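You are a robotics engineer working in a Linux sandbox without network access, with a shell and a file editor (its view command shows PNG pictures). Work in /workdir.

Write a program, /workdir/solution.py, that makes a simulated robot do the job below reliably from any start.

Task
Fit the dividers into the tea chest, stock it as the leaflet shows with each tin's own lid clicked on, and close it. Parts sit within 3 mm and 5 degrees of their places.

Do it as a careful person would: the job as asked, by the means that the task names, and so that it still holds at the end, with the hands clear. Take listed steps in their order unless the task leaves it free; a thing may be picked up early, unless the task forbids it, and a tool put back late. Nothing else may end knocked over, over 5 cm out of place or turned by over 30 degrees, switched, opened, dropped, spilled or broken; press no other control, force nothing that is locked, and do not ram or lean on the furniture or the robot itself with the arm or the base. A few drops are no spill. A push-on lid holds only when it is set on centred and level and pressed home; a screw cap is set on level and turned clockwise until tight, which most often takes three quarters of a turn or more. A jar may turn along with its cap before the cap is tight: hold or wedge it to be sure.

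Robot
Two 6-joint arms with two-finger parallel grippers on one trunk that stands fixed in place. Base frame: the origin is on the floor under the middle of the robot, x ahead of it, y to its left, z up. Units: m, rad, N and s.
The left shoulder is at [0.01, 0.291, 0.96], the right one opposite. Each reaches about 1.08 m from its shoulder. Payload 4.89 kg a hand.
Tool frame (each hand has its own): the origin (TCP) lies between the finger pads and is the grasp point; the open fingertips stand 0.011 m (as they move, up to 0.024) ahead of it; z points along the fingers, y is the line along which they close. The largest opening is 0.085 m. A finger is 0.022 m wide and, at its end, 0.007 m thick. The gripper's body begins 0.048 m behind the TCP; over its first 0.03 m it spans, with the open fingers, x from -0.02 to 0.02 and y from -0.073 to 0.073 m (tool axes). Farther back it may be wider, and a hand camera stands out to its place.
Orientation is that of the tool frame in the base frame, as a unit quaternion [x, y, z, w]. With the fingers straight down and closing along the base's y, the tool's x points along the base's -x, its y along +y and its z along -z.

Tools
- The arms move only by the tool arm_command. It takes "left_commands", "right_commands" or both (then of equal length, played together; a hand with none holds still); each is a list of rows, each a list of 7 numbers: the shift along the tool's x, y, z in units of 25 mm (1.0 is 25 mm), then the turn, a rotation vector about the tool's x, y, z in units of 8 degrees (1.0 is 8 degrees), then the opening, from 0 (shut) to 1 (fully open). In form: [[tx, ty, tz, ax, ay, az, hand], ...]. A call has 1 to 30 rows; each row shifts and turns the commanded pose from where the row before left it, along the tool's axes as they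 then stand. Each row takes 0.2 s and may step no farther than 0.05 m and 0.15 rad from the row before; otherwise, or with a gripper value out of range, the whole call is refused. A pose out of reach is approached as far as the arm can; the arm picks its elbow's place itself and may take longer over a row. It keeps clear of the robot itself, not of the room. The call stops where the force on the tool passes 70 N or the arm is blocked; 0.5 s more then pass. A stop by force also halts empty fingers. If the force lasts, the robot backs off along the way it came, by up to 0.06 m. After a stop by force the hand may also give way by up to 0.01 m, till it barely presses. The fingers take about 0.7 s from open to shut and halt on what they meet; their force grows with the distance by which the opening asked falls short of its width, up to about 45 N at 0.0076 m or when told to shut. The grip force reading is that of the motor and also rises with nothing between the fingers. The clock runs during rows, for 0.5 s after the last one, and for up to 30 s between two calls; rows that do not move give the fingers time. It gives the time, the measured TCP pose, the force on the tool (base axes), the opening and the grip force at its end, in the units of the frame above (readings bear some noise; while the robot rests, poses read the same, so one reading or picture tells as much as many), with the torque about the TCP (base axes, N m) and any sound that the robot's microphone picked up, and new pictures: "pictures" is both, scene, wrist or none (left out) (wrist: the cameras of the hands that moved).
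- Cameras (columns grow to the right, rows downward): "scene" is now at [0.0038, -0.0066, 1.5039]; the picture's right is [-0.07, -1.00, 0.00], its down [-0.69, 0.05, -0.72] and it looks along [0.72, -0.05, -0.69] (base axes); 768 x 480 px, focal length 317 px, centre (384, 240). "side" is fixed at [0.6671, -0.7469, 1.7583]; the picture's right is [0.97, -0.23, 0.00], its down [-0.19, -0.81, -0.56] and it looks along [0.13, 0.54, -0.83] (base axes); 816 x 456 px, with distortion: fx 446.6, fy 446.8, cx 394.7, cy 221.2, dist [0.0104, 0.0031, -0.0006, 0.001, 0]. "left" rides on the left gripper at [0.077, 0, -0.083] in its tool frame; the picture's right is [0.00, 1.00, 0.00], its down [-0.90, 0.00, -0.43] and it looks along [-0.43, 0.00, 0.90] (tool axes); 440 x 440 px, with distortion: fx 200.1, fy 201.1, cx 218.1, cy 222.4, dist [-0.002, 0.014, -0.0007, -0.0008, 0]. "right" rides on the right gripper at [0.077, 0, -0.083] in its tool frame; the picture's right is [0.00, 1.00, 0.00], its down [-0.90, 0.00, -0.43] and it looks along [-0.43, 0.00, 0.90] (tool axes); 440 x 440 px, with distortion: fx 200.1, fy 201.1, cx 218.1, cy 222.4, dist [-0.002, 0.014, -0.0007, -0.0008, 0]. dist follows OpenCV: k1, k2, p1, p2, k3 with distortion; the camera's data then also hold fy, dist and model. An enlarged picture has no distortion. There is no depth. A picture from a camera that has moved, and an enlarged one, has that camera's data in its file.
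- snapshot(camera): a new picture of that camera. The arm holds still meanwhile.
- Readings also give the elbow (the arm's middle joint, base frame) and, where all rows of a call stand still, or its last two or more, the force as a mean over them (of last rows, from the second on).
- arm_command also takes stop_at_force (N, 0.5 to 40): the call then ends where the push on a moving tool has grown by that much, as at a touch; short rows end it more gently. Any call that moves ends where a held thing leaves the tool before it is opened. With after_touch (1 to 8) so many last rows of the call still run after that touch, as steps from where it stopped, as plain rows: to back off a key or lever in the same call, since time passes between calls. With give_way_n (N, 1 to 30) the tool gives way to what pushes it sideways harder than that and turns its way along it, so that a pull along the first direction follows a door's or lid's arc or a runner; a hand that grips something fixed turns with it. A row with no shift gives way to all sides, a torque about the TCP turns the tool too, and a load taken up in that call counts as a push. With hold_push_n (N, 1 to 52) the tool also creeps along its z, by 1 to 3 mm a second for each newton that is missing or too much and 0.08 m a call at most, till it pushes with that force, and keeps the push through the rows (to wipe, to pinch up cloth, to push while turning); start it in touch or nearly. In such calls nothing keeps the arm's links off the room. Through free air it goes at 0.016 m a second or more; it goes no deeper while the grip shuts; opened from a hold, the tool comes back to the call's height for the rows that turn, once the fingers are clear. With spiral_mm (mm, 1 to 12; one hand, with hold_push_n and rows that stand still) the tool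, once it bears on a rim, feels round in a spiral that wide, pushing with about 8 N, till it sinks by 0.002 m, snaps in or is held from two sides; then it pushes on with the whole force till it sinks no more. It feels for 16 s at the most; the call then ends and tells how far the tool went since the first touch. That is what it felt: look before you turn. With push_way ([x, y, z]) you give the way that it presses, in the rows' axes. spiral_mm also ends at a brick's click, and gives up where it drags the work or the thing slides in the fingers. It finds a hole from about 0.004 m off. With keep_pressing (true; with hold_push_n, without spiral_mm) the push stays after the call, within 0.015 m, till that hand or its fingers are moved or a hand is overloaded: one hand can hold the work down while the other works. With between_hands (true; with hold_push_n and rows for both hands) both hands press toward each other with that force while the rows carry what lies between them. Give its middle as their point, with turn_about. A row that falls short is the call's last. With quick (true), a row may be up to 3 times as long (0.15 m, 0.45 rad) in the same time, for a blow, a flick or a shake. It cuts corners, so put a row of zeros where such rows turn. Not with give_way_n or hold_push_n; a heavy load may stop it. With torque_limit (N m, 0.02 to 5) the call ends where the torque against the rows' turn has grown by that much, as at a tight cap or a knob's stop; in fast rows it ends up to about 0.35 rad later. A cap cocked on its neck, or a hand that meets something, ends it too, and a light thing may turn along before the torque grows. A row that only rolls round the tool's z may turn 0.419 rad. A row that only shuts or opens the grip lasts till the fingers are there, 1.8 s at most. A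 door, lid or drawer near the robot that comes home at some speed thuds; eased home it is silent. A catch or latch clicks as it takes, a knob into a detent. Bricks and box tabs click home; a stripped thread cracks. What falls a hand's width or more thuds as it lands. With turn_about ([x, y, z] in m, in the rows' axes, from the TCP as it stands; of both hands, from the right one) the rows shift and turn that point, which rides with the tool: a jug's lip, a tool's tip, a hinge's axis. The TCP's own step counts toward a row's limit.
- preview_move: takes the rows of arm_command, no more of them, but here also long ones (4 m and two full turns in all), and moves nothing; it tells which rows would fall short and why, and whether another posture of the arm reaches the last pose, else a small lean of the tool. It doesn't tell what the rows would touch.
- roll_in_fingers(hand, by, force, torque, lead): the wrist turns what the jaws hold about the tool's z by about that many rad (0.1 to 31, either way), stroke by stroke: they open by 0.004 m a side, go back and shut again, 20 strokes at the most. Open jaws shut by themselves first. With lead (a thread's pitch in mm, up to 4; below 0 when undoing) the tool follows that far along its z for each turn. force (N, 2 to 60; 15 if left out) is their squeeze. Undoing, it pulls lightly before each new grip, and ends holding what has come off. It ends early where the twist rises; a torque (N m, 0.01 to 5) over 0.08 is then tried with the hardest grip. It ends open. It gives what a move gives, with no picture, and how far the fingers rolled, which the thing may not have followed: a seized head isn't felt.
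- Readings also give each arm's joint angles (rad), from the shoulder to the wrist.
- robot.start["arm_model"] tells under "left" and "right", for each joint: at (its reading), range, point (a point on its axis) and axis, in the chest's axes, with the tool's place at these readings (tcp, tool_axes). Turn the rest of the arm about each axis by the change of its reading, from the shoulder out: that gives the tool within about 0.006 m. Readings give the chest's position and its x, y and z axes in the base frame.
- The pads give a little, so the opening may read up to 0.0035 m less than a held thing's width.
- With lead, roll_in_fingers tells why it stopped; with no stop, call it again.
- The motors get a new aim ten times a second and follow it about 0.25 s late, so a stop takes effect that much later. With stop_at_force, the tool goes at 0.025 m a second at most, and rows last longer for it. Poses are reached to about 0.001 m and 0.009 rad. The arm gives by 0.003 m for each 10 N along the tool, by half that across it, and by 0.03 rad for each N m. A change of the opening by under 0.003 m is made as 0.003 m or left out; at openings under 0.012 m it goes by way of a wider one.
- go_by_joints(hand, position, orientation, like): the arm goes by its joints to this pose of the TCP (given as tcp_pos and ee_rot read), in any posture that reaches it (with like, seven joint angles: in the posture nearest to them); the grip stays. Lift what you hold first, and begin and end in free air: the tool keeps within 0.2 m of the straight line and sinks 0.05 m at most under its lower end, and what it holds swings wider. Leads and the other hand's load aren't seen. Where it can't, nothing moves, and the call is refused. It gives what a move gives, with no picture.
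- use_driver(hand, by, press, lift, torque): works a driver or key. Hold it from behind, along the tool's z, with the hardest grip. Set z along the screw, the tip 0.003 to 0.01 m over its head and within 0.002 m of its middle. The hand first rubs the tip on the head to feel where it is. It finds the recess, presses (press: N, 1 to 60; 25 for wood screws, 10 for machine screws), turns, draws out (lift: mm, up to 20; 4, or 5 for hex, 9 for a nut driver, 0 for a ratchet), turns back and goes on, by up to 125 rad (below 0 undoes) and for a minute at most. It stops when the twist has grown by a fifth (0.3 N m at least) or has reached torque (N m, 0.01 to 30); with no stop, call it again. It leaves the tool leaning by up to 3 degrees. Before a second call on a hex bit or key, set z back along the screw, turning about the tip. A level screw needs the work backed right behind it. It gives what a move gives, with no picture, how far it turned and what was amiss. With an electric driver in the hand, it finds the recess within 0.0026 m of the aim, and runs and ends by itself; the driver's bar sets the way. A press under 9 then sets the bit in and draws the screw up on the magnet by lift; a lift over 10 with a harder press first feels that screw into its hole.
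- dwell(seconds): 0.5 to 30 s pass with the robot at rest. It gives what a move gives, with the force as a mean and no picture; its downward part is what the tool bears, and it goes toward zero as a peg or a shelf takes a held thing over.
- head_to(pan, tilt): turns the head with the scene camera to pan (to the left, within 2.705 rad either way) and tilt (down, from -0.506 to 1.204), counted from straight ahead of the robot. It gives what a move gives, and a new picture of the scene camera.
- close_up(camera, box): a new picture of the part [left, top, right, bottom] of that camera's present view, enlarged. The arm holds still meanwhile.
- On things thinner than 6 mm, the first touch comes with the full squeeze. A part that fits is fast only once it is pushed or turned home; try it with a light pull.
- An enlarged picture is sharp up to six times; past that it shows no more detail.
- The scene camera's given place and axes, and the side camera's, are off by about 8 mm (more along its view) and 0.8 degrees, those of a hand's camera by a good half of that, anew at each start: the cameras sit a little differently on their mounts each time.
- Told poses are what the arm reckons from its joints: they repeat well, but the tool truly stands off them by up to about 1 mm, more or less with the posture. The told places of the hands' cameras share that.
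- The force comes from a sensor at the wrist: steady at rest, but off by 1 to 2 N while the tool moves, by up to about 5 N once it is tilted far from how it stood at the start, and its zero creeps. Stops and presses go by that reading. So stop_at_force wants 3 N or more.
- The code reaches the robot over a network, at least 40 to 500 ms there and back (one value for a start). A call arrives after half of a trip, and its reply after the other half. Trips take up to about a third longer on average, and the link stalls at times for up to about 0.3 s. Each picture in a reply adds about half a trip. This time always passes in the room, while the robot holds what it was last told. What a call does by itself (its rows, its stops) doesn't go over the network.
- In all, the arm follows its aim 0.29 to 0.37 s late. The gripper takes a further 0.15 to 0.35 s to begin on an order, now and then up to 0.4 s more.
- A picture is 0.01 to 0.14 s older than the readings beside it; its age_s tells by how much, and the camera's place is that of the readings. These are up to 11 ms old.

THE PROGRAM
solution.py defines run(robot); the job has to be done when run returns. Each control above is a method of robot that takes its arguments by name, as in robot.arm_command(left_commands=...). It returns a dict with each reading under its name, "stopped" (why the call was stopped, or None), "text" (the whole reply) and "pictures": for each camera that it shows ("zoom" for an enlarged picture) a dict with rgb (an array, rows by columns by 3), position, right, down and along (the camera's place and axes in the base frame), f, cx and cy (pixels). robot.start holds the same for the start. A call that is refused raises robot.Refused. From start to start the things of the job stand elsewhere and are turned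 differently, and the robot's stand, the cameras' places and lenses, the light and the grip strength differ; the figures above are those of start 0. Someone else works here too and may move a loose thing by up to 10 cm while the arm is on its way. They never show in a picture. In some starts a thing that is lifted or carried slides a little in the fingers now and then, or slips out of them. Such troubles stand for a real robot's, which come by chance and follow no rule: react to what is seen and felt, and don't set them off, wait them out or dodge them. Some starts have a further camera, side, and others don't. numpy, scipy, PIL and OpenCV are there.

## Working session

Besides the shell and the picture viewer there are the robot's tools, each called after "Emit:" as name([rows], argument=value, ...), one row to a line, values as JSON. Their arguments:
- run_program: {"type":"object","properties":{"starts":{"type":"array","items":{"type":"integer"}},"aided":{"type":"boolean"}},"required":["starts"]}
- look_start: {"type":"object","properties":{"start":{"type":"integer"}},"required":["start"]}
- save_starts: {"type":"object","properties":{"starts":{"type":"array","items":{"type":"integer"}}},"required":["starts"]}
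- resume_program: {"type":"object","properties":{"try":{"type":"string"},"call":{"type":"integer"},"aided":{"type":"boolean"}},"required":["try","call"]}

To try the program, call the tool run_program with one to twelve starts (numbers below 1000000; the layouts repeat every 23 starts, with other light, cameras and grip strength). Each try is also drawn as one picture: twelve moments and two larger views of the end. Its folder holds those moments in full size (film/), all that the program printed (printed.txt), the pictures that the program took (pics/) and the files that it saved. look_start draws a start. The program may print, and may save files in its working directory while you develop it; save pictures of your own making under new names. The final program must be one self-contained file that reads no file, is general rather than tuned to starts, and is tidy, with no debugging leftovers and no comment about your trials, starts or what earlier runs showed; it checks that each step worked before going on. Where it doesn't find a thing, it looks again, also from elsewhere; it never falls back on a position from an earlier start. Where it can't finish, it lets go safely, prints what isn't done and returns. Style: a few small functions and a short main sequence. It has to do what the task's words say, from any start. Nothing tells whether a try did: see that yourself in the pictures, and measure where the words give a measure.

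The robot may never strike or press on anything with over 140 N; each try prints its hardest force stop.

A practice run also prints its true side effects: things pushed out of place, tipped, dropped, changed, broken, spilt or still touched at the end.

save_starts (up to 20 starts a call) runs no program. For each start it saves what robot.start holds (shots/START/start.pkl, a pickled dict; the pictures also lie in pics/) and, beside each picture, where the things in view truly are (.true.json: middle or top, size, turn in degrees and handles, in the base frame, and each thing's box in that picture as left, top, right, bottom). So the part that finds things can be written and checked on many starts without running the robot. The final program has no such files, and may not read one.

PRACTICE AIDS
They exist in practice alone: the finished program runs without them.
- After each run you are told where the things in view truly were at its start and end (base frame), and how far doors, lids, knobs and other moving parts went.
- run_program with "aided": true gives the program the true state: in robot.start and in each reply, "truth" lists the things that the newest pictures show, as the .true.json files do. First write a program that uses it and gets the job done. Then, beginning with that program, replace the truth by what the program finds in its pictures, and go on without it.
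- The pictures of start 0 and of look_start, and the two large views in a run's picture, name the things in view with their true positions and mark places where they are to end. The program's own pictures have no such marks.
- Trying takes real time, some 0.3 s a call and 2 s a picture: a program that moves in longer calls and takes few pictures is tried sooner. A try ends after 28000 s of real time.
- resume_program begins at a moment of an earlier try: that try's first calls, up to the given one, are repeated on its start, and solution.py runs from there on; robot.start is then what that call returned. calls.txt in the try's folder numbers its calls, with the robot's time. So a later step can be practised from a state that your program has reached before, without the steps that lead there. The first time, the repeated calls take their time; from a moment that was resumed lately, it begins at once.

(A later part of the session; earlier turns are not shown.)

View /tmp/a.png

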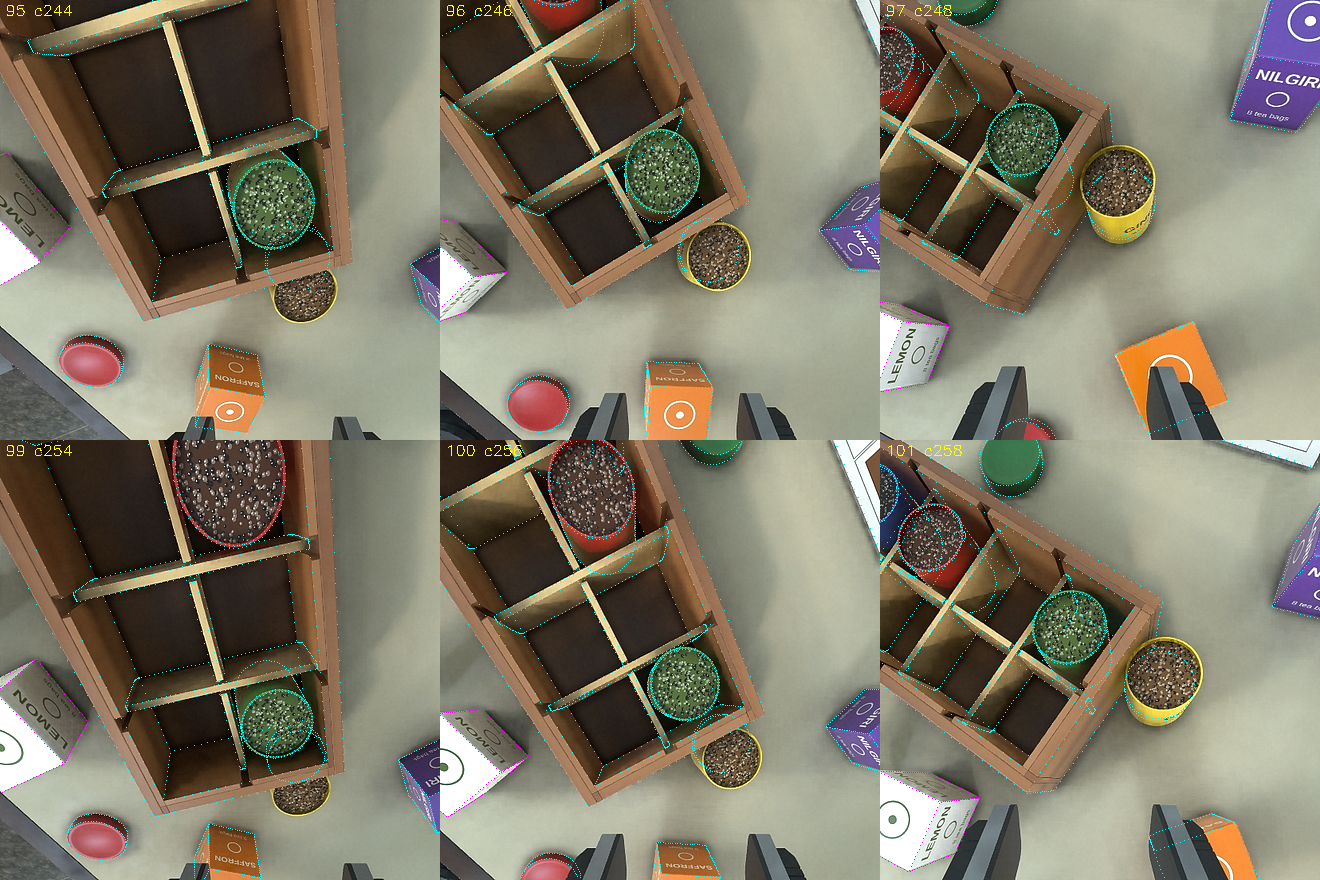

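```bash
cd /workdir && ls dev; cat dev/off.py; cat src/p6_plan.py
```

```text
base.py
cal.pkl
cal.py
conf.py
ed.py
ev
gather.py
geo.py
hook.py
lg
m.png
m2.png
mem.sh
mont.py
off.py
offs.py
side0.png
side1.png
stats.py
t1.py
t2.py
t_cov2.py
t_cover.py
t_div.py
t_final.py
t_flat.py
t_flip.py
t_grip.py
t_insp.py
t_lid.py
t_outlook.py
t_plan.py
t_rack.py
t_room.py
t_seek.py
t_seekcmp.py
t_survey.py
t_survey2.py
t_tab.py
truth.py
vw.py
import sys,glob,json,time; sys.path.insert(0,'/workdir/dev')
from geo import load
from truth import truth
from PIL import Image
exec(''.join(open(f'/workdir/src/{n}.py').read() for n in('p1_geometry','p2_things','p3_vision','p4_arm','p5_bench','p6_plan')))
np.set_printoptions(precision=2,suppress=True,linewidth=170)
class FakeEye:
    def __init__(s,trust=1): s.error=np.eye(4); s.table=None; s.trust=trust; s.blur=.6
def draw(view,things,gain=1.4,scale=2,matches=None):
    im=cv2.resize(np.clip(view.rgb*gain,0,255).astype(np.uint8),None,fx=scale,fy=scale,interpolation=cv2.INTER_CUBIC)
    for t in things:
        if t.pose is None: continue
        eye=(inv(t.pose)@view.pose)[:3,3]
        for p in t.shape.outline:
            pts=p.contours(eye)[0]; pts=pts[~np.any([q.hides(eye,pts,-.3) for q in t.shape.parts],0)]
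            for u,v in (view.project(carried(t.pose,pts))+.5)*scale:
                if 0<=u<im.shape[1]-1 and 0<=v<im.shape[0]-1: im[int(v):int(v)+1+(scale>1),int(u):int(u)+1+(scale>1)]=(0,255,255) if t.colour not in('teal','white') else (255,0,255)
    return im
def sheet(ims,n,f='/tmp/a.png'):
    h=max(i.shape[0] for i in ims); w=max(i.shape[1] for i in ims); W=np.zeros((h*((len(ims)+n-1)//n),w*n,3),np.uint8)
    for k,i in enumerate(ims): W[k//n*h:k//n*h+i.shape[0],k%n*w:k%n*w+i.shape[1]]=i
    Image.fromarray(W).save(f)
def true_things(s):
    out=[]
    for t in truth(s%23):
        n=t['name']; c=n.split()[0]
        sh,col=(COVER,'wood') if n=='tea chest lid' else (CHEST,'wood') if n=='tea chest' else (LONG,'tan') if c=='long' else (SHORT,'tan') if c=='short' else (LID,c) if 'lid' in n else (TIN,c) if 'tin' in n else (CARTON,c)
        T=pose(1000*np.array(t['centre'])-TABLE_TOP)@spin(Z,t['yaw'])
        if sh is LID: T[2,3]=5.5
        out.append(Thing(n,sh,col,T))
    return out
def dataset():
    for d in sorted(glob.glob('/workdir/runs/01[23]_*')):
        s=int(d.split('start')[1]); fs=sorted(glob.glob(d+'/pics/*zoom.png')); eyes=[FakeEye() for i in range(3)]
        views=[View(load(f),eyes[0 if i<5 else 1 if i<9 else 2]) for i,f in enumerate(fs)]
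        things=true_things(s); g=grid(np.arange(650,1000,8),np.arange(-400,500,8),[0.])
        for e in eyes:
            px=[]
            for v in views:
                if v.eye is e:
                    uv=v.project(g); ok=v.inside(uv)&~v.hidden(g,things,12); px.append(pick(v.rgb,uv[ok]))
            e.table=np.median(np.concatenate(px),0)
        yield s,views,eyes,things
def calibrated():
    import pickle; cal=pickle.load(open('/workdir/dev/cal.pkl','rb'))
    for s,views,eyes,things in dataset():
        [t for t in things if t.shape is CHEST][0].pose=cal[s][0]
        for e,x in zip(eyes,cal[s][1]): e.error=x
        yield s,views,eyes,things
def feats(sh):
    r,g,b=np.moveaxis(np.log(sh+0.1),-1,0); return np.stack([r-g,b-g,(r+g+b)/3-0.1],-1)
from PIL import ImageDraw
def rectv(v,T,xr,yr,res,step=10,gain=1.6):
    xs=np.arange(*xr,res); ys=np.arange(yr[1],yr[0],-res); g=grid(ys,xs,[0.])[:,[1,0,2]]
    im=Image.fromarray(np.clip(gain*pick(v.rgb,v.project(carried(T,g))),0,255).astype(np.uint8).reshape(len(ys),len(xs),3)); d=ImageDraw.Draw(im)
    for x in np.arange(np.ceil(xr[0]/step)*step,xr[1],step):
        u=(x-xr[0])/res; d.line([u,0,u,8],fill='cyan'); d.text((u+1,8),'%g'%x,fill='cyan')
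        for y in np.arange(np.ceil(yr[0]/step)*step,yr[1],step): d.point((u,(yr[1]-y)/res),fill='cyan')
    for y in np.arange(np.ceil(yr[0]/step)*step,yr[1],step):
        w=(yr[1]-y)/res; d.line([0,w,8,w],fill='cyan'); d.text((9,w-4),'%g'%y,fill='cyan')
    return np.array(im)
import pickle
class _R: pass
class Run:
    """Offline access to the views of a dev run: Run('016_start24').view(n) / .bench(n)"""
    def __init__(s,name):
        s.dir=glob.glob(f'/workdir/runs/{name}*')[0]; s.files=sorted(glob.glob(s.dir+'/pics/*zoom.png'),key=lambda f:int(f.split('/')[-1].split('_')[0])); s.states=[]
        with open(s.dir+'/views.pkl','rb') as f:
            try:
                while True: s.states.append(pickle.load(f))
            except EOFError: pass
        s.files=s.files[len(s.files)-len(s.states):]
    def bench(s,n):
        st=s.states[n]; r=_R(); r.start=pickle.load(open('/workdir/shots/0/start.pkl','rb')); b=Bench(r); b.table=st['table']; b.room=Thing('room',None if b.table is None else room_shape(*(b.table[0]+25),b.table[1,0]+90),pose=st['room'])
        for t,d in zip(b.things,st['things']):
            vars(t).update({k:x for k,x in d.items() if k!='colour'}); t.host=None if d['host'] is None else b.things[d['host']]
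        for e,v in zip([b.head]+[a.eye for a in b.arms],st['eyes']): e.error,e.table,e.mount=v
        for a,w,(rd,ld,g) in zip(b.arms,st['widths'],st['arms']):
            a.width,a.reading,a.grip=w,rd,g; a.aim=a.pose; a.load=None if ld is None else b.things[ld]
        return b
    def view(s,n):
        b=s.bench(n); eye={'scene':b.head,'left':b.arms[0].eye,'right':b.arms[1].eye}[s.states[n]['eye']]
        v=View(load(s.files[n]),eye,[a.hand for a in b.arms if eye.arm in(None,a)]); v.n=n; return v
    def truth(s,n,name): return [(1000*np.array(t['centre'])-TABLE_TOP,t.get('yaw'),t.get('tilt')) for t in s.states[n]['truth'] or [] if t['name']==name.rstrip(' 123')]
def named(b,name): return [t for t in b.things if t.name.startswith(name)][0]
def ps(T): return '[%.1f %.1f %.1f yaw %.1f tilt %.1f]' % (*T[:3, 3], np.arctan2(T[1, 0], T[0, 0]) / DEG, slope(T[:3, 2]))
# ---------------------------------------------------------------- planning

@lru_cache
def grasps(shape, jaws):
    """The tool poses, in the thing's frame, that hold it by these faces; and a cost that is low for a sure hold."""
    tip = fingertip(jaws.width) * Z
    tips = grid(jaws.places, [0], spread(jaws.zs[0] - 3, jaws.zs[1] + 3, np.clip(np.ptp(jaws.zs) / 14, 0.7, 2.5)))
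    tools = (pose(tips)[:, None] @ spin(Y, jaws.leans) @ pose(-tip)).reshape(-1, 4, 4)
    face = grid(spread(*jaws.xs, 3), [0], spread(*jaws.zs, 1))
    on_pad = carried(inv(tools), face) - tip
    touching = (abs(on_pad[..., 0]) < 9.5) & (on_pad[..., 2] < 0)
    low, high = (np.where(touching[..., None], on_pad, none) for none in (99, -99))
    low, high = low.min(1), high.max(1)
    hold = np.minimum(length((high - low)[:, ::2]), -low[:, 2])
    good = (hold > min(6, 0.42 * np.ptp(jaws.zs))) & (low[:, 2] > -27)
    lever = abs(touching[good] @ face[:, 0]) / touching[good].sum(1)
    tools = (jaws.turns.reshape(-1, 1, 4, 4) @ tools[good]).reshape(-1, 4, 4)
    costs = 25 / np.minimum(hold[good], 20) + abs(low + high)[good, 0] / 28 + np.minimum(lever / 3, 3)
    hand = hand_points(jaws.width + 4)
    hand = hand[length(hand) < 80]
    clear = [not any(part.holds(carried(T, hand), 1.5).any() for part in shape.parts) for T in tools]
    return tools[clear], np.resize(costs, len(tools))[clear]


def release_width(jaws):
    return max(jaws.width + 2.5, 14)


def reach_cost(arm, T, bottom):
    """The cost of bringing the tool to these poses, and of lifting from there what reaches down to bottom."""
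    tilt = slope(-T[..., :3, 2])
    cost, able = np.full(tilt.shape, np.inf), tilt < 62
    cost[able] = (tilt[able] / 25) ** 2 + sum(arm.posture(raised(T[able], lift))[0] for lift in (0, max(105 - bottom, 30)))
    return cost


def lacks(arm, T, cost, ground, widths, limit=0):
    """How far the poses that are within reach have to rise to be clear at all the openings; exact up to the limit."""
    lack, able = np.full(cost.shape, np.inf), np.isfinite(cost)
    points = np.concatenate([hand_edges(width) for width in widths])
    tips = points[points[:, 2] > points[:, 2].max() - 0.1]
    lack[able] = ground.lack(carried(T[able], tips)) + 1.2
    able &= lack <= limit
    if able.any():
        batches = np.array_split(T[able], 1 + able.sum() // 500)
        lack[able] = np.concatenate([arm.lack(ground, some, points) + 1.2 for some in batches])
    return lack


@dataclass
class Plan:
    """How an arm takes a thing; grasp is the tool's pose in the thing's frame, final that it goes straight to its seat."""
    cost: float
    arm: Arm = None
    jaws: Jaws = None
    grasp: np.ndarray = None
    tool: np.ndarray = None
    opening: float = 0
    final: bool = False


class Planner:
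    """Plans the handling of one thing among the others as they lie."""

    def __init__(self, bench, thing, without=()):
        self.bench, self.thing, self.shape, self.upright = bench, thing, thing.shape, slope(thing.pose[:3, 2]) < 45
        self.tight, self.wide = (Ground(bench.known(thing, bench.giver, *without), margin) for margin in (0.7, 4))
        self.room = cv2.distanceTransform(np.uint8(self.wide.heights == 0), cv2.DIST_L2, 3) * self.wide.cell
        self.seats = bench.chest.pose @ thing.seat @ self.shape.twins
        self.finisher = bench.nearer(self.seats[0, :3, 3])

    def takings(self, arm, jaws, way=0 * Z):
        """For each grasp: the cost, the tool's pose and the opening of the best way to take the thing by it."""
        tools, own = grasps(self.shape, jaws)
        T = pose(way) @ self.thing.pose @ self.shape.twins @ tools[:, None]
        cost = own[:, None] + reach_cost(arm, T, self.thing.corners[:, 2].min()) + gap(arm.pose, T)[1] / 300
        for distance, angle in (gap(miss, T) for miss in self.thing.misses):
            cost += 2 * (distance < 30) * np.maximum(1 - angle / 120, 0)
        if self.thing.host is self.bench.giver:
            cost[lacks(arm, T, cost, Ground([self.bench.giver], 4), [jaws.width + 16]) > 0] = np.inf
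        openings = np.zeros(cost.shape)
        for play, ground, extra in ((16, self.wide, 0), (10, self.tight, 1.5), (4, self.tight, 2)):
            open_still = np.where(openings == 0, cost, np.inf)
            cost[openings == 0] += extra
            openings[lacks(arm, T, open_still, ground, (jaws.width, jaws.width + play)) <= 0] = jaws.width + play
        cost[openings == 0] = np.inf
        best = np.arange(len(T)), cost.argmin(1)
        return cost[best], T[best], openings[best]

    def placings(self, arm, jaws, tools, goals):
        """For each grasp: the cost of the best way to bring the thing to a goal, that goal, and the drop to it."""
        T, final = goals @ tools[:, None], goals is self.seats
        cost = reach_cost(arm, T, carried(goals[0], self.shape.corners)[:, 2].min()) + gap(arm.pose, T)[1] / 600
        if arm.load and length((self.thing.pose - goals[0])[:2, 3]) < 30:
            cost += 4 * (gap(arm.pose, T)[1] > 12)
        ground, limit = self.tight if final else self.wide, self.shape.drop
        drop = np.maximum(lacks(arm, T, cost, ground, [release_width(jaws) - 1.5], limit), 0)
        cost += np.where(drop <= limit, 8 * (drop / limit) ** 2 + drop / (20 if final else 2), np.inf)
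        best = np.arange(len(T)), cost.argmin(1)
        return cost[best], goals[best[1]], drop[best]

    def room_at(self, spots, rests):
        """For the thing at these spots, lying in these ways: the free room around it, and the points of its spine."""
        half = self.shape.parts[0].half
        spine = np.outer(spread(-1, 1, 0.25), (half[0] - half[1]) * X)
        points = spots[..., None, None, :] + carried(rests, spine)
        girth = length(self.shape.corners[:, None] - spine).min(1).max()
        return self.room[self.wide.cells(points)].min(-1) - girth, points

    def free_spots(self, arms, rests):
        """Finds room that all these arms reach for the thing lying in these ways; gives the cost and the best poses."""
        spots = grid(np.arange(600, 1000, 12), np.arange(-450, 500, 12), [0])
        room, points = self.room_at(spots, rests)
        cost = length(spots - self.thing.at) / 300
        cost += sum(np.maximum(length((spots - arm.base)[:, :2]) - 780, 0) ** 2 / 1500 for arm in arms)
        cost = cost[:, None] + np.maximum((40 if self.upright else 130) - room, 0) / 12 + 100 * (room < 8)
        cost += 200 * ~self.bench.on_table(points, 115).all(-1)
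        return cost.min(), (pose(spots[cost.argmin(0)]) @ rests)[cost.min(0) < cost.min() + 2.5]

    def drag(self):
        """The shift along the table that runs into nothing and leaves the thing easiest to take, if there is one."""
        here, rest = self.thing.at * (1, 1, 0), (pose(-self.thing.at) @ self.thing.pose)[None]
        ways = np.concatenate([ring(distance, 0) for distance in (45, 90, 135)])
        room, points = self.room_at(here + ways * spread(0, 1, 0.07)[:, None, None], rest)
        free = ((room.min(0) > np.minimum(room[0], 0) - 2) & self.bench.on_table(points[-1], 55).all(-1))[:, 0]
        reach = length(here + ways - self.bench.nearer(here).base)
        costs = (length(ways) + 2 * reach) / 100 - np.minimum(room[-1, :, 0], 60) / 12
        costs = costs[free] + [min(self.effort(way), 50) for way in ways[free]]
        return ways[free][costs.argmin()] if free.any() else None

    def ways_on(self, arm, jaws):
        """Where the arm may bring the thing, best first, as costs and poses.

        That is its seat; the table, upright, on its side or as it is; or, for a divider held flat, the other hand.
        """
        if jaws is not self.shape.jaws[0]:
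            spot = self.free_spots(self.bench.arms, pose()[None])[1][0]
            offers = spin(Z, [0, -25, 25]).repeat(2, 0) @ spin(X, -42 * arm.mirror[1]) @ spin(Z, [0, 180] * 3)
            yield 10, raised(spot, 170) @ offers
            rests = [(self.shape.rests[1], 40)]
        else:
            yield 0 if self.upright else np.inf, self.seats
            rests = list(zip(self.shape.rests, (4, 20)))
        twins = self.shape.twins[::max(1, len(self.shape.twins) // 4)]
        for rest, extra in rests + [(self.shape.standing(pose(-self.thing.at) @ self.thing.pose), 60)]:
            cost, spots = self.free_spots({arm, self.finisher}, spin(Z, range(0, 360, 15)) @ rest)
            yield cost + extra, (spots[:, None] @ twins).reshape(-1, 4, 4)

    def effort(self, way=0 * Z):
        """The least cost of taking the thing, once it is shifted that way."""
        return min(self.takings(arm, jaws, way)[0].min() for arm in self.bench.arms for jaws in self.shape.jaws)

    def best(self):
        """The cheapest plan: straight to the seat, or else to a stop from where it is easier to get there."""
        best, jaws = Plan(np.inf), self.shape.jaws[0]
        tools, own = grasps(self.shape, jaws)
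        last = (own + (slope(-tools[:, :3, 2]) / 25) ** 2 + self.placings(self.finisher, jaws, tools, self.seats)[0]).min()
        free = [arm for arm in self.bench.arms if not arm.load]
        for arm in sorted(free, key=lambda arm: length(arm.base - self.thing.at)):
            for jaws in self.shape.jaws:
                holds, (costs, tools, openings) = grasps(self.shape, jaws)[0], self.takings(arm, jaws)
                for extra, goals in self.ways_on(arm, jaws):
                    totals = costs + extra + (0 if goals is self.seats else last)
                    for some in np.array_split(np.argsort(totals), 1 + len(totals) // 100):
                        if totals[some[0]] >= best.cost:
                            break
                        totals[some] += self.placings(arm, jaws, holds[some], goals)[0]
                        i = some[totals[some].argmin()]
                        if totals[i] < best.cost:
                            best = Plan(totals[i], arm, jaws, holds[i], tools[i], openings[i], goals is self.seats)
        if best.arm is None:
            raise NoRoom(f'no way to take the {self.thing.name}')
        return best

    def onward(self, arm, direct):
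        """For the held thing: the tool's pose in which to let it go, its drop, and whether that is the direct way on.

        Where the table has no room for it, it goes to its seat after all.
        """
        grasp, ways = inv(arm.grip), (goals for _, goals in self.ways_on(arm, arm.jaws))
        first = next(ways)
        for goals in chain([first] if direct else [], ways, [first] if first is self.seats else []):
            cost, goal, drop = self.placings(arm, arm.jaws, grasp[None], goals)
            if np.isfinite(cost[0]):
                return raised(goal[0] @ grasp, drop[0]), drop[0], goals is first
        raise Trouble(f'no way to set the {self.thing.name} down')
```

```bash
cd /workdir && cat src/p7_job.py
```

```text
# ---------------------------------------------------------------- handling

def is_near(A, B, distance=12, angle=10):
    return np.less(gap(A, B), (distance, angle)).all()


def take(bench, thing):
    """Goes over the thing, looks at it from there, or from aside where it is hidden, and grips it; gives the plan."""
    looked, aside = None, False
    for _ in range(6):
        plan = Planner(bench, thing).best()
        arm = plan.arm
        bench.park(but=arm)
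        if abs(arm.width - plan.opening) > 1:
            arm.set_width(plan.opening)
        above = arm.above(plan.tool, bench.known())
        try:
            if looked is arm and aside:
                arm.travel(above, bench.known())
            if looked is arm and is_near(arm.pose, above):
                arm.go(above)
                close_on(thing, plan)
                return plan
            arm.travel(outlook := bench.outlook(arm, above, thing), bench.known())
            bench.check(arm.eye, thing)
        except Trouble:
            thing.misses.append(plan.tool)
            raise
        looked, aside = arm, outlook is not above
    raise Trouble(f'the {thing.name} does not stay put')


def close_on(thing, plan):
    """Lowers the open fingers around the thing and grips it; beside a flat divider they go down till they touch."""
    arm, jaws = plan.arm, plan.jaws
    beyond = 0 if jaws is thing.shape.jaws[0] else 8
    if arm.feel(raised(plan.tool, -beyond), 7) > beyond + 2.5:
        raise Trouble(f'the fingers met something on their way to the {thing.name}')
    if beyond:
        arm.go(raised(arm.pose, fingertip(jaws.width) - fingertip(plan.opening) - 0.5))
    if thing.shape is CARTON and plan.opening > 60:
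        arm.set_width(57)
        if arm.opening > 58.3:
            raise Trouble(f'the {thing.name} lies on its side')
    arm.set_width(jaws.width - jaws.squeeze)
    if not -min(3.8, jaws.squeeze - 1) < arm.opening - jaws.width < 2:
        raise Trouble(f'the fingers did not close on the {thing.name}')
    arm.load, arm.jaws, arm.grip, thing.host = thing, jaws, inv(plan.grasp), None
    arm.grip[[0, 2], 3] = (inv(arm.pose) @ thing.pose)[[0, 2], 3]


def check_grip(bench, arm):
    """Notes how the held thing sits in the fingers; gives how far it has slid. The cover may also turn on its knob."""
    thing, turns = arm.load, (0, 1, arm.load is bench.cover)
    views, others = [bench.look_at(arm.eye, thing)], bench.known(thing)
    T, _ = refine(thing, thing.pose, views, others, freedom(thing.shape, (1, 0.15, 1), turns, arm.pose), 7, 6)
    seen = sighting(thing, T, views, others, freedom(thing.shape, (1, 1, 1), turns, arm.pose), 3, 6)
    if not seen.sure:
        raise Trouble(f'the {thing.name} does not show in the fingers')
    slid = shift(thing.shape, thing.pose, seen.pose)
    thing.pose, arm.grip = seen.pose, inv(arm.pose) @ seen.pose
    return slid


def hand_over(bench, giver):
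    """Holds a flat divider out to the other hand, which takes it by its top edge; gives that hand's plan."""
    thing = giver.load
    tool, _, direct = Planner(bench, thing).onward(giver, True)
    if not direct:
        raise Trouble('the hands cannot meet')
    giver.travel(tool, bench.known())
    check_grip(bench, giver)
    thing.host = bench.giver
    bench.giver.shape, bench.giver.pose = hand_shape(round(giver.opening), 4), giver.pose
    try:
        plan = take(bench, thing)
    finally:
        thing.host = bench.giver.pose = None
    giver.release(giver.opening + 10)
    giver.go(giver.aim @ pose(-45 * Z))
    bench.park()
    return plan


def hover(bench, arm, final):
    """Carries the held thing over its goal and looks at both from there; gives what Planner.onward does.

    The cover hides most of the chest, so that only a larger move of the chest can be told from behind it.
    """
    thing, looked = arm.load, False
    for _ in range(6):
        tool, drop, final = Planner(bench, thing).onward(arm, final)
        above = arm.above(tool, bench.known())
        if looked and is_near(arm.pose, above):
            arm.go(above)
            return tool, drop, final
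        arm.travel(above, bench.known())
        if final:
            bench.check(arm.eye, bench.chest, slack=6 if thing is bench.cover else 0)
        if check_grip(bench, arm) > 4 and thing in bench.dividers:
            final = False
        looked = True
    raise Trouble('the chest does not stay put')


def way_into_grooves(arm, tool, end):
    """Tool poses that dip one end of the held divider into its groove, lean it on the groove's back and level it."""
    half = arm.load.shape.parts[0].half[0]
    along, height, dip = np.array([(-2, 75, 8), (-2, 59, 8), (1.5, 59, 8), (1.5, 58, 0), (0.7, 55, 0)]).T
    pivot = np.array([end * half, 0, -15])
    moves = pose(pivot + np.outer(end * along, X) + np.outer(height, Z), np.outer(end * dip / half, Y)) @ pose(-pivot)
    return tool @ arm.grip @ moves @ inv(arm.grip)


def lower(bench, arm, tool, drop, final):
    """Feels the held thing's way down; tells whether it got far enough to be let go.

    A divider that misses a groove turns in the fingers with little force, so the force is read once it should be in.
    """
    thing = arm.load
    if final and thing in bench.dividers:
        *via, inside = min((way_into_grooves(arm, tool, end) for end in (1, -1)), key=lambda way: arm.posture(way)[0].max())
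        lift = arm.lift
        return arm.feel(inside, 8, via) < 2.5 and arm.lift - lift < 2.3 and arm.feel(raised(inside, -57.5), 12) < 22
    beyond = 0 if drop > 0.5 else 2.5 if final else 6
    return arm.feel(raised(tool, -beyond), 6) - beyond + drop < max(thing.shape.drop, 9)


def set_down(bench, arm, final):
    """Puts the held thing into its seat, or else on the table, and lets go; tells whether it went into its seat."""
    thing = arm.load
    for final in (final, final and thing not in bench.dividers, False):
        tool, drop, final = hover(bench, arm, final)
        if lower(bench, arm, tool, drop, final):
            break
        arm.go(arm.above(arm.pose, bench.known()))
    else:
        raise Trouble(f'the {thing.name} met something on its way down')
    thing.pose = raised(tool, -drop) @ arm.grip
    arm.release(release_width(arm.jaws))
    arm.go(arm.above(arm.pose, bench.known()))
    return final


def pressing_pose(bench, arm, thing, point, way, width):
    """The tool pose that sets the fingertips on the point, with room for the hand all along the way."""
    T, cost = arm.aims(point)
    tips = carried(T, shell((-11, 11), (-7 - width / 2, 7 + width / 2), (fingertip(width),) * 2, 2)) - point
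    weights = np.exp(tips[..., 2:].min(1, keepdims=True) - tips[..., 2:])
    lowest = (tips * weights).sum(1) / weights.sum(1)
    lowest[:, 2] = tips[..., 2].min(1)
    T = pose(-lowest) @ T
    cost += reach_cost(arm, T, point[2]) + gap(arm.pose, T)[1] / 200 + 10 * width * abs(T[:, 2, 1])
    ground = Ground(bench.known(thing), 1.5)
    for step in spread(0, length(way), 20):
        cost[lacks(arm, pose(step * unit(way) + 3 * Z) @ T, cost, ground, [width]) > 0] = np.inf
    if not np.isfinite(cost.min()):
        raise Trouble(f'no way to press on the {thing.name}')
    return T[cost.argmin()]


def press(bench, thing, point, force, way=0 * Z, turn=0 * Z):
    """Presses down on a point of the thing with the fingertips, and moves it that way; to turn it, they are spread."""
    arm, width = bench.nearer(point), 28 if turn.any() else 0
    tool = pressing_pose(bench, arm, thing, point, way, width)
    bench.park(but=arm)
    arm.set_width(width)
    arm.travel(arm.above(tool, bench.known(), 20), bench.known())
    if arm.feel(raised(tool, -3), 4) > 8:
        raise Trouble(f'the fingers met something on their way to the {thing.name}')
    if force > 20:
        arm.bear_down(force / 2)
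    arm.bear_down(force, pose(point + way, turn) @ pose(-point) if way.any() else None)
    arm.go(raised(arm.aim, 20))


def remedy(bench, thing):
    """The point, force, way and turn with which to press a thing into its exact place; None where it is there."""
    seat, top = nearest_twin(thing, bench.chest.pose @ thing.seat), thing.shape.top
    actual, wanted = carried(thing.pose, top), carried(seat, top)
    middle, miss, proud = actual.mean(0), (wanted - actual).mean(0) * (1, 1, 0), (actual - wanted)[:, 2]
    high = carried(thing.pose, top - np.clip(top, -18, 18) * (1, 1, 0))[proud.argmax()]
    turn = turn_between(thing.pose, seat) * Z
    if thing in bench.dividers:
        return (high, 20) if proud.max() > 2.2 else None
    if proud.max() > 2.2:
        return high, 5, 4 * unit((high - middle) * (1, 1, 0)) if thing.shape is LID else miss
    if thing.shape is CARTON and length(turn) > 3.3 * DEG:
        return middle, 5, miss, turn
    if length(miss) > 2.1 and thing.shape in (LID, CARTON):
        return middle - 8 * unit(miss), 5, miss
    return None


def settle(bench, thing):
    """Looks at a thing in the chest and sets it right with the fingertips; tells whether it then is in its place."""
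    for _ in range(5):
        if not bench.inspect([thing]) or not is_placed(bench, thing):
            raise Trouble(f'the {thing.name} is not in its place')
        thing.host = bench.chest
        if not (push := remedy(bench, thing)):
            return True
        press(bench, thing, *push)
    return False


def is_placed(bench, thing):
    """Whether the thing is in or over its seat."""
    seat = nearest_twin(thing, bench.chest.pose @ thing.seat)
    rise = (thing.at - seat[:3, 3])[2]
    return is_near(thing.pose, raised(seat, rise), 10, 20) and -5 < rise < (25 if thing in bench.dividers else 10)


def free_hands(bench):
    """Draws the hands back; what they hold is put on the table."""
    for arm in sorted(bench.arms, key=lambda arm: bool(arm.load)):
        if arm.load:
            try:
                set_down(bench, arm, False)
            except Trouble:
                if arm.load:
                    arm.feel(raised(arm.pose, -arm.load.corners[:, 2].min()), 5)
        if not is_near(arm.pose, arm.home):
            arm.release(max(arm.opening + 4, 14))
            arm.go(arm.above(arm.pose, bench.known(), 30))
    bench.park()


def find_again(bench, thing):
    """Draws the hands back and looks for the thing, first where it was last."""
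    place = None
    for last in (False, False, True):
        try:
            free_hands(bench)
            place = place if thing.pose is None else thing.at
            thing.pose = thing.host = None
            bench.survey(but=thing)
            return bench.seek(thing, place)
        except Trouble:
            if last:
                raise


def make_room(bench, thing):
    """Moves away a loose thing that bars the hand's way to this one, or else drags this one to where there is more room."""
    loose = [t for t in bench.known(thing) if t.shape.jaws and t.host is None]
    loose.sort(key=lambda t: length(t.at - thing.at))
    for count, other in enumerate(loose[:4], 1):
        if Planner(bench, thing, without=loose[:count]).effort() < np.inf:
            try:
                return set_down(bench, take(bench, other).arm, False)
            except Trouble:
                return find_again(bench, other)
    if thing.host or (way := Planner(bench, thing).drag()) is None:
        raise Trouble(f'the {thing.name} is out of reach')
    press(bench, thing, np.r_[thing.at[:2], thing.corners[:, 2].max()], 5, way)
    thing.pose = pose(way) @ thing.pose


def bring(bench, thing):
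    """Moves the thing to its seat or to a stop on its way; tells which."""
    try:
        plan = take(bench, thing)
    except NoRoom:
        make_room(bench, thing)
        return False
    upward = thing.pose[2, :3]
    if plan.jaws is not thing.shape.jaws[0]:
        plan = hand_over(bench, plan.arm)
    placed = set_down(bench, plan.arm, plan.final)
    if not placed and upward @ thing.pose[2, :3] < 0.7:
        bench.seek(thing, thing.at)
    return placed


def fit(bench, thing):
    """Brings a thing to its seat, as often as it takes."""
    lost, placed = thing.pose is None, thing.host is bench.chest
    if not placed:
        bench.survey()
    for _ in range(12):
        if lost:
            find_again(bench, thing)
            lost, placed = False, is_placed(bench, thing)
        try:
            if placed or bring(bench, thing):
                if settle(bench, thing):
                    return
                bench.seek(thing, thing.at)
            placed = False
        except Trouble:
            lost = True
    thing.host = None
    raise Trouble(f'the {thing.name} could not be fitted')


# ---------------------------------------------------------------- the job

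def prepare(bench):
    """Finds the table and the things on it, and how the cameras really sit."""
    bench.park()
    bench.find_table()
    bench.survey()
    if bench.chest.pose is None:
        bench.seek(bench.chest)
    bench.find_front(bench.calibrate())
    bench.find_table()
    bench.survey()
    for thing in bench.things:
        if thing.pose is None and thing is not bench.rack:
            bench.seek(thing)


def lay_out(bench):
    """Gives each thing its seat as the leaflet shows it; gives the tins, lids and cartons in the order of their fitting."""
    tin_colours, carton_colours = bench.read_leaflet()
    bench.dividers[0].seat, bench.cover.seat = pose(-7 * Z), pose(50 * Z)
    for divider, x in zip(bench.dividers[1:], (-58, 0, 58)):
        divider.seat = pose((x, 0, -7), 90 * DEG * Z)
    for x, tin, carton in zip(CELLS, tin_colours, carton_colours):
        bench.tins[tin].seat, bench.lids[tin].seat = pose((0.993 * x, 28.4, -1)), pose((x, 29, 25.5))
        bench.cartons[carton].seat = pose((x, -29, 1))
    return ([kind[tin_colours[i]] for i in (0, 3, 1, 2)] for kind in (bench.tins, bench.lids)), \
        [bench.cartons[carton_colours[i]] for i in (1, 2, 0, 3)]


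def close_tin(bench, tin, lid):
    """Sets the lid on its tin and presses it till it is heard to click."""
    seat, snaps = lid.seat.copy(), bench.snaps
    lid.seat[:2, 3] = (tin.seat + inv(bench.chest.pose) @ tin.pose)[:2, 3] / 2
    for force in (32, 45, 45):
        fit(bench, lid)
        if bench.snaps > snaps:
            break
        try:
            press(bench, lid, carried(lid.pose, LID.top).mean(0), force)
        except Trouble:
            free_hands(bench)
    lid.seat = seat
    if bench.snaps == snaps:
        print(f'The {lid.name} was pressed home, but not heard to click.')


def review(bench, things):
    """Looks over the things in the chest once more, and sets right what has shifted."""
    seen = bench.inspect(things)
    for thing in things:
        if thing not in seen or remedy(bench, thing):
            fit(bench, thing)


def stock(bench):
    """The job, in the order of the leaflet."""
    prepare(bench)
    (tins, lids), cartons = lay_out(bench)
    for thing in bench.dividers + tins:
        fit(bench, thing)
    for tin, lid in zip(tins, lids):
        close_tin(bench, tin, lid)
    for carton in cartons:
        fit(bench, carton)
    review(bench, lids + cartons)
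    fit(bench, bench.cover)


def run(robot):
    bench = Bench(robot)
    for step in (stock, free_hands):
        try:
            step(bench)
        except (Trouble, robot.Refused) as trouble:
            left = [t.name for t in bench.things if t.shape.jaws and t.host is not bench.chest]
            print(f'Stopped: {trouble}. Not in place: {", ".join(left) or "nothing"}.')
```

```bash
cd /workdir && cat src/p4_arm.py; cat build.sh
```

```text
# ---------------------------------------------------------------- the arms

FULL_OPENING, CLEARANCE = 85.0, 14
HAND_BODY = [((-22, 22), (-75, 75), (-90, -48)),      # knuckles
             ((-45, 45), (-45, 45), (-200, -80)),     # body
             ((40, 102), (-26, 26), (-125, -78)),     # camera
             ((-59, -40), (-20, 20), (-127, -79)),    # plug
             ((-14, 14), (-55, 55), (-48, -38)),      # slanted links
             ((-14, 14), (-45, 45), (-38, -28))]
BODY_POINTS = np.concatenate([shell(*box, 13) for box in HAND_BODY])
JOINT_BALL = 62 * unit(shell((-1, 1), (-1, 1), (-1, 0), 0.5))


def fingertip(width):
    """How far the fingertips stand ahead of the TCP at this opening."""
    return np.sqrt(57.5 ** 2 - (width / 2 - 5.6) ** 2) - 33


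def finger_boxes(width):
    """Pad, backing and link of both fingers, in the tool frame."""
    y, z = width / 2, fingertip(width)
    one = [((-11, 11), (y, y + 7), (z - 37, z)), ((-7, 7), (y + 7, y + 12.5), (z - 45, z - 7)),
           ((-19, 19), (y, y + 35), (-60, z - 42))]
    return one + [(xs, (-ys[1], -ys[0]), zs) for xs, ys, zs in one]


def hand_points(width):
    fingers = [shell(*box, 9 if i % 3 == 2 else 3.7) for i, box in enumerate(finger_boxes(width))]
    return np.concatenate(fingers + [BODY_POINTS])


def hand_edges(width):
    """Few points that stand for the hand where it comes from above: the edges of its boxes."""
    points = []
    for i, box in enumerate(finger_boxes(width) + HAND_BODY):
        every = shell(*box, 4 if i in (0, 1, 3, 4) else 13)
        on_edge = ((every == every.min(0)) | (every == every.max(0))).sum(1) >= 2
        points.append(every[on_edge & (every[:, 2] > box[2][1] - (15 if i < 6 else 45))])
    return np.concatenate(points)


@lru_cache
def hand_shape(width, blocks=2):
    """The fingers and so many blocks of the hand's body."""
    return Shape([Part(np.ptp(box, axis=1), np.mean(box, axis=1)) for box in finger_boxes(width) + HAND_BODY[:blocks]], 99)


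class Ground:
    """A height map of the things on the table, each grown sideways by a margin."""
    LOW, HIGH = np.array([400, -800]), np.array([1350, 900])

    def __init__(self, things, margin):
        self.cell = 0.5 if margin < 4 else 2.0
        self.heights = np.zeros(((self.HIGH - self.LOW) / self.cell).astype(int)[::-1], np.float32)
        solids = [carried(t.pose, part.corners) for t in things for part in t.shape.parts]
        for corners in sorted(solids, key=lambda c: c[:, 2].max()):
            outline = cv2.convexHull(np.rint(16 * (corners[:, :2] - self.LOW) / self.cell).astype(np.int32))
            top = float(corners[:, 2].max())
            cv2.fillConvexPoly(self.heights, outline, top, shift=4)
            cv2.polylines(self.heights, [outline], True, top, max(1, round(2 * margin / self.cell)), shift=4)

    def cells(self, points):
        cell = np.rint((np.clip(points[..., :2], self.LOW, self.HIGH - 2) - self.LOW) / self.cell).astype(int)
        return cell[..., 1], cell[..., 0]

    def at(self, points):
        return self.heights[self.cells(points)]

    def lack(self, points):
        """How far each set of points has to rise to be clear."""
        return (self.at(points) - points[..., 2]).max(-1)


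def sweep(A, B, turns=0, via=(0, 0, 0), spacing=8):
    """Closely spaced poses from A to B: a turn about the vertical and a tilt, on a line bent by via."""
    D = B[:3, :3] @ A[:3, :3].T
    yaw = np.arctan2(D[1, 0] - D[0, 1], D[0, 0] + D[1, 1]) + 2 * np.pi * turns
    tilt = Rotation.from_matrix(pose(turn=-yaw * Z)[:3, :3] @ D).as_rotvec()
    a, b = A[:3, 3], B[:3, 3]
    n = max((length(b - a) + 2 * length(via)) / spacing, (abs(yaw) + length(tilt)) / 0.03, 1)
    t = np.linspace(0, 1, int(n) + 2)[:, None]
    path = pose(turn=t * yaw * Z) @ pose(turn=t * tilt) @ A
    path[:, :3, 3] = a + t * (b - a) + np.sin(np.pi * t) * via
    return path


class Arm:
    """One UR5e arm with its gripper."""

    def __init__(self, robot, side):
        self.robot, self.side, self.reading = robot, side, robot.start
        self.mirror = np.array([1, -1 if side == 'left' else 1, 1])
        self.base = 1000 * np.add(robot.start['chest position'], robot.start['arm_model'][side]['point'][0]) - TABLE_TOP
        self.home = pose(self.base + (400, -90 * self.mirror[1], 130)) @ DOWN
        self.width, self.snaps = FULL_OPENING, 0
        self.load = self.jaws = self.grip = None
        self.aim, self.eye = self.pose, Eye(robot, side, self)

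    @property
    def pose(self):
        return pose(1000 * np.array(self.reading[self.side + '_tcp_pos']) - TABLE_TOP,
                    Rotation.from_quat(self.reading[self.side + '_ee_rot']).as_rotvec())

    @property
    def opening(self):
        return 1000 * self.reading[self.side + '_opening']

    @property
    def lift(self):
        """The upward force on the tool, in N."""
        return self.reading[self.side + '_wrist_force'][2]

    @property
    def hand(self):
        return Thing('hand', hand_shape(max(0, round(self.opening))), pose=self.pose)

    def posture(self, T):
        """For tool poses: the strain (inf out of reach), the wrist's roll and the places of its last joints."""
        x, z = T[..., :3, 0] * self.mirror, T[..., :3, 2] * self.mirror
        wrist = (T[..., :3, 3] - self.base) * self.mirror - 242 * z
        pan = np.arctan2(wrist[..., 1], wrist[..., 0]) - np.arcsin(134 / np.maximum(length(wrist[..., :2]), 135))
        aside = np.stack([-np.sin(pan), np.cos(pan), 0 * pan], -1)
        back = unit(np.cross(aside, z))
        forearm = wrist + 100 * back - 134 * aside
        roll = np.arctan2((np.cross(back, x) * z).sum(-1), (back * x).sum(-1))
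        reach = length(forearm)
        able = (reach < 812) & (reach > 230) & (abs(roll) < 2.9) & (abs((aside * z).sum(-1)) < 0.95)
        strain = (np.maximum(reach - 785, 0) / 20) ** 2 + 3 * np.maximum(abs(roll) - 2.5, 0)
        joints = np.stack([wrist, wrist + 100 * back, forearm, 0.87 * forearm], -2)
        return np.where(able, strain, np.inf), roll, joints * self.mirror + self.base

    def lack(self, ground, T, points):
        """How far tool poses have to rise till these points of the tool and the wrist are clear."""
        balls = self.posture(T)[2][..., None, :] + JOINT_BALL
        return np.maximum(ground.lack(carried(T, points)), ground.lack(balls).max(-1))

    def route(self, start, goal, ground, points):
        """The cheapest way up, across and down, as legs of poses; None where there is none, unless it leads home."""
        inward = unit((self.base - (start + goal)[:3, 3] / 2) * (1, 1, 0))
        best, least = None, np.inf
        for bend, turns in grid((0, 60, 150), (0, 1, -1)):
            line = sweep(start, goal, turns, bend * inward)
            if abs(np.diff(self.posture(line)[1])).max() > 1:
                continue
            z, lack, steps = line[:, 2, 3], self.lack(ground, line, points) + CLEARANCE, np.arange(len(line))
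            for ramp in (1, 4):
                heights = (np.where(lack > 0, z + lack, -np.inf) - ramp * abs(steps - steps[:, None])).max(1)
                path = raised(line, np.maximum(heights - z, 0))
                strain = np.minimum(self.posture(path)[0], 99 if goal is self.home else np.inf)
                cost = 3 * max(lack.max(), 0) + bend + len(path) + 10 * ramp + 10 * strain.max() + strain.sum() / 10
                if cost < least:
                    best, least = [sweep(start, path[0]), path, sweep(path[-1], goal)], cost
        return best

    def send(self, rows, **options):
        """Plays the rows, counts the clicks heard and checks that the load is still held; gives why it stopped."""
        self.reading = self.robot.arm_command(**{self.side + '_commands': rows}, **options)
        distance, angle = gap(self.pose, self.aim)
        if self.reading['stopped'] or 'hold_push_n' in options or distance > 1.6 or angle > 0.8:
            self.aim = self.pose
        self.snaps += any('heard' in line and 'snap' in line for line in self.reading['text'].splitlines())
        if self.load:
            self.load.pose = self.pose @ self.grip
            if 'left the tool' in (self.reading['stopped'] or '') or self.opening < max(self.jaws.width - 6, 2):
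                slipped, self.load = self.load, None
                raise Trouble(f'the {slipped.name} slipped out')
        return self.reading['stopped']

    def still(self, count):
        return [[0.0] * 6 + [float(self.width / FULL_OPENING)]] * count

    def rows(self, poses):
        """The rows that lead from the aim through the poses."""
        poses = np.array([self.aim, *poses])
        shifts, turns = (inv(poses[:-1]) @ poses[1:])[:, :3, 3] / 25, turn_between(poses[:-1], poses[1:]) / (8 * DEG)
        return np.column_stack([shifts, turns, np.full(len(turns), self.width / FULL_OPENING)]).tolist()

    def follow(self, legs, step, **options):
        """Moves along the legs, pausing at their ends; gives the reason where it was stopped."""
        stations = []
        for leg in legs:
            moved = length(np.diff(leg[:, :3, 3], axis=0)).max() / step
            turned = length(turn_between(leg[:-1], leg[1:])).max() / 0.12
            if (len(leg) - 1) * max(moved, turned) > 0.002:
                stride = max(1, int(1 / max(moved, turned)))
                stations += list(leg[stride:-1:stride]) + [leg[-1]] * 2
        for first in range(0, len(stations), 29):
            some = stations[first:first + 29]
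            rows, self.aim = self.rows(some), some[-1]
            if stopped := self.send(rows + self.still(1), **options):
                return stopped
        return None

    def go(self, goal):
        self.follow_through([sweep(self.aim, goal)])

    def follow_through(self, legs):
        if stopped := self.follow(legs, 25 if self.load else 40):
            raise Trouble(stopped)

    def feel(self, goal, force, via=()):
        """Goes slowly toward the goal till it touches something; gives how far short it ended."""
        stops = [self.aim, *via, goal]
        stopped = self.follow([sweep(A, B, spacing=3) for A, B in zip(stops, stops[1:])], 3, stop_at_force=force)
        if stopped and 'as much as was asked' not in stopped:
            raise Trouble(stopped)
        return gap(self.pose, goal)[0]

    def bear_down(self, force, motion=None):
        """Pushes straight down with the force, then makes the motion under it."""
        rows = self.still(8)
        if motion is not None:
            path = sweep(self.aim, motion @ self.aim, spacing=0.5)
            stations = np.linspace(0, len(path) - 1, 11 if len(path) < 40 else 22).astype(int)
            rows += self.rows(path[stations[1:]]) + self.still(1)
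        self.send(rows, hold_push_n=force, push_way=(-self.aim[2, :3]).tolist())

    def set_width(self, width):
        self.width = float(np.clip(width, 0, FULL_OPENING))
        self.send(self.still(4))

    def release(self, width):
        self.load = None
        self.set_width(width)

    def outline(self):
        """Points on the hand and on what it holds, in the tool frame."""
        points = hand_points(max(self.opening, self.width, 0))
        if self.load:
            edges = np.concatenate([part.edges for part in self.load.shape.parts] + [self.load.shape.skin])
            points = np.concatenate([points, carried(self.grip, edges)])
        return points

    def ground(self, things):
        return Ground([thing for thing in things if thing is not self.load], 10)

    def above(self, T, things, least=0):
        """The pose drawn upward, in the plane between the jaws, till it is clear of the things."""
        way = unit(Z - T[2, 1] * T[:3, 1])
        poses = pose(np.outer(np.arange(least, 240, 3), way)) @ T
        clear = self.lack(self.ground(things), poses, self.outline()) <= -CLEARANCE
        return poses[clear.argmax() if clear.any() else -1]

    def travel(self, goal, things):
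        """Goes over the things to the goal, by way of home if need be."""
        ground, points = self.ground(things), self.outline()
        for stops in ([self.aim, goal], [self.aim, self.home, goal]):
            routes = [self.route(A, B, ground, points) for A, B in zip(stops, stops[1:])]
            if all(routes):
                return self.follow_through(sum(routes, []))
        raise NoRoom(f'no way for the {self.side} arm')

    def aims(self, target):
        """Tool poses at the target in many orientations, and a cost that is low for upright ones."""
        outward = np.arctan2(*(target - self.base)[1::-1]) / DEG
        swing, lean, yaw = grid(np.arange(-90, 91, 30), np.arange(0, 61, 6), np.arange(0, 360, 15)).T
        return pose(target) @ spin(Z, outward + swing) @ spin(Y, -lean) @ spin(Z, yaw) @ DOWN, lean / 20 + abs(swing) / 200

    def viewpoint(self, target, distance, things, liking=lambda T: 0):
        """A tool pose from which the hand's camera sees the target clear of the fingers."""
        T, cost = self.aims(target)
        T = T @ pose(-self.eye.mount[:3, 3] - distance * unit(Z - 0.14 * X))
        cost += self.posture(T)[0] + self.posture(raised(T, 40))[0] / 4 + liking(T)
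        cost[(T[:, 2, 3] < 125) | (lacks(self, T, cost, self.ground(things), [FULL_OPENING]) > -20)] = np.inf
        if not np.isfinite(cost.min()):
            raise NoRoom(f'no viewpoint for the {self.side} arm')
        return T[np.argmin(cost)]


#!/bin/bash
# build.sh [final | STATEFILE [recover(0/1) [limit]]]
cd /workdir
cat src/p*.py > solution.py
if [ "$1" != final ]; then
  cat dev/hook.py >> solution.py
  echo "RESUME, RECOVER, LIMIT = '${1:+/workdir/$1}', ${2:-0}, ${3:-99}" >> solution.py
  echo "DRILL = '$DRILL'" >> solution.py
fi
python3 -m py_compile solution.py && wc -l solution.py
```

```bash
cd /workdir && cat dev/t_seekcmp.py; echo ------; cat dev/t_seek.py; ls runs | wc -l; du -sh runs; df -h /workdir | tail -1
```

```text
exec(open('/workdir/dev/off.py').read())
def ld(n):
    d={}
    for f in glob.glob(f'/tmp/seek_{n}_*.pkl'): d.update(pickle.load(open(f,'rb')))
    return d
A,B=ld(sys.argv[1]),ld(sys.argv[2]); same=0
def f(x): return 'None' if x[0] is None else '%s f%.2f e%.2f'%(ps(x[0][0]),*x[0][1:])
for k in sorted(B):
    a,b=A[k],B[k]
    if a[0] is None and b[0] is None or a[0] is not None and b[0] is not None and length((a[0][0]-b[0][0])[:3,3])<2.5: same+=1
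    else: print(k[0][2:],k[1],k[2][:13],f(a),'->',f(b))
print('same',same,'of',len(B),'time %.1f %.1f'%(np.mean([A[k][1] for k in B]),np.mean([x[1] for x in B.values()])))
print('weak:',[(k[0][4:],k[1],k[2][:9],round(x[0][2],2)) for k,x in sorted(B.items()) if x[0] is not None and x[0][2]<0.55])
------
# t_seek.py part nparts out [filter]
exec(open('/workdir/dev/off.py').read())
import re
cases=[]
for d in sorted(glob.glob('/workdir/runs/02[12578]_*')):
    name=d.split('/')[-1]; seen=set()
    for l in open(d+'/log.txt'):
        if (m:=re.search(r'see \[(\d+), (\d+), (\d+)\] (.*?) \[',l)) and m[1] not in seen:
            seen.add(m[1]); cases.append((name,[int(m[i]) for i in(1,2,3)],m[4]))
if len(sys.argv)>4: cases=[c for c in cases if re.search(sys.argv[4],c[0]+' '+c[2])]
res={}; runs={}
for name,ns,tn in cases[int(sys.argv[1])::int(sys.argv[2])]:
    if name not in runs: runs={name:Run(name)}
    r=runs[name]; b=r.bench(ns[-1]); t=[x for x in b.things if x.name==tn][0]; vs=[r.view(n) for n in ns]
    for v in vs: v.eye=vs[-1].eye
    t.pose=None; t0=time.time(); s=b.find_freely(t,vs)
    res[name,ns[0],tn]=(None if s is None else (s.pose,s.fill,s.edges),time.time()-t0)
pickle.dump(res,open(f'/tmp/seek_{sys.argv[3]}_{sys.argv[1]}.pkl','wb'))
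131
8.0G	runs
/dev/vda        252G  9.6G   72G  12% /
```

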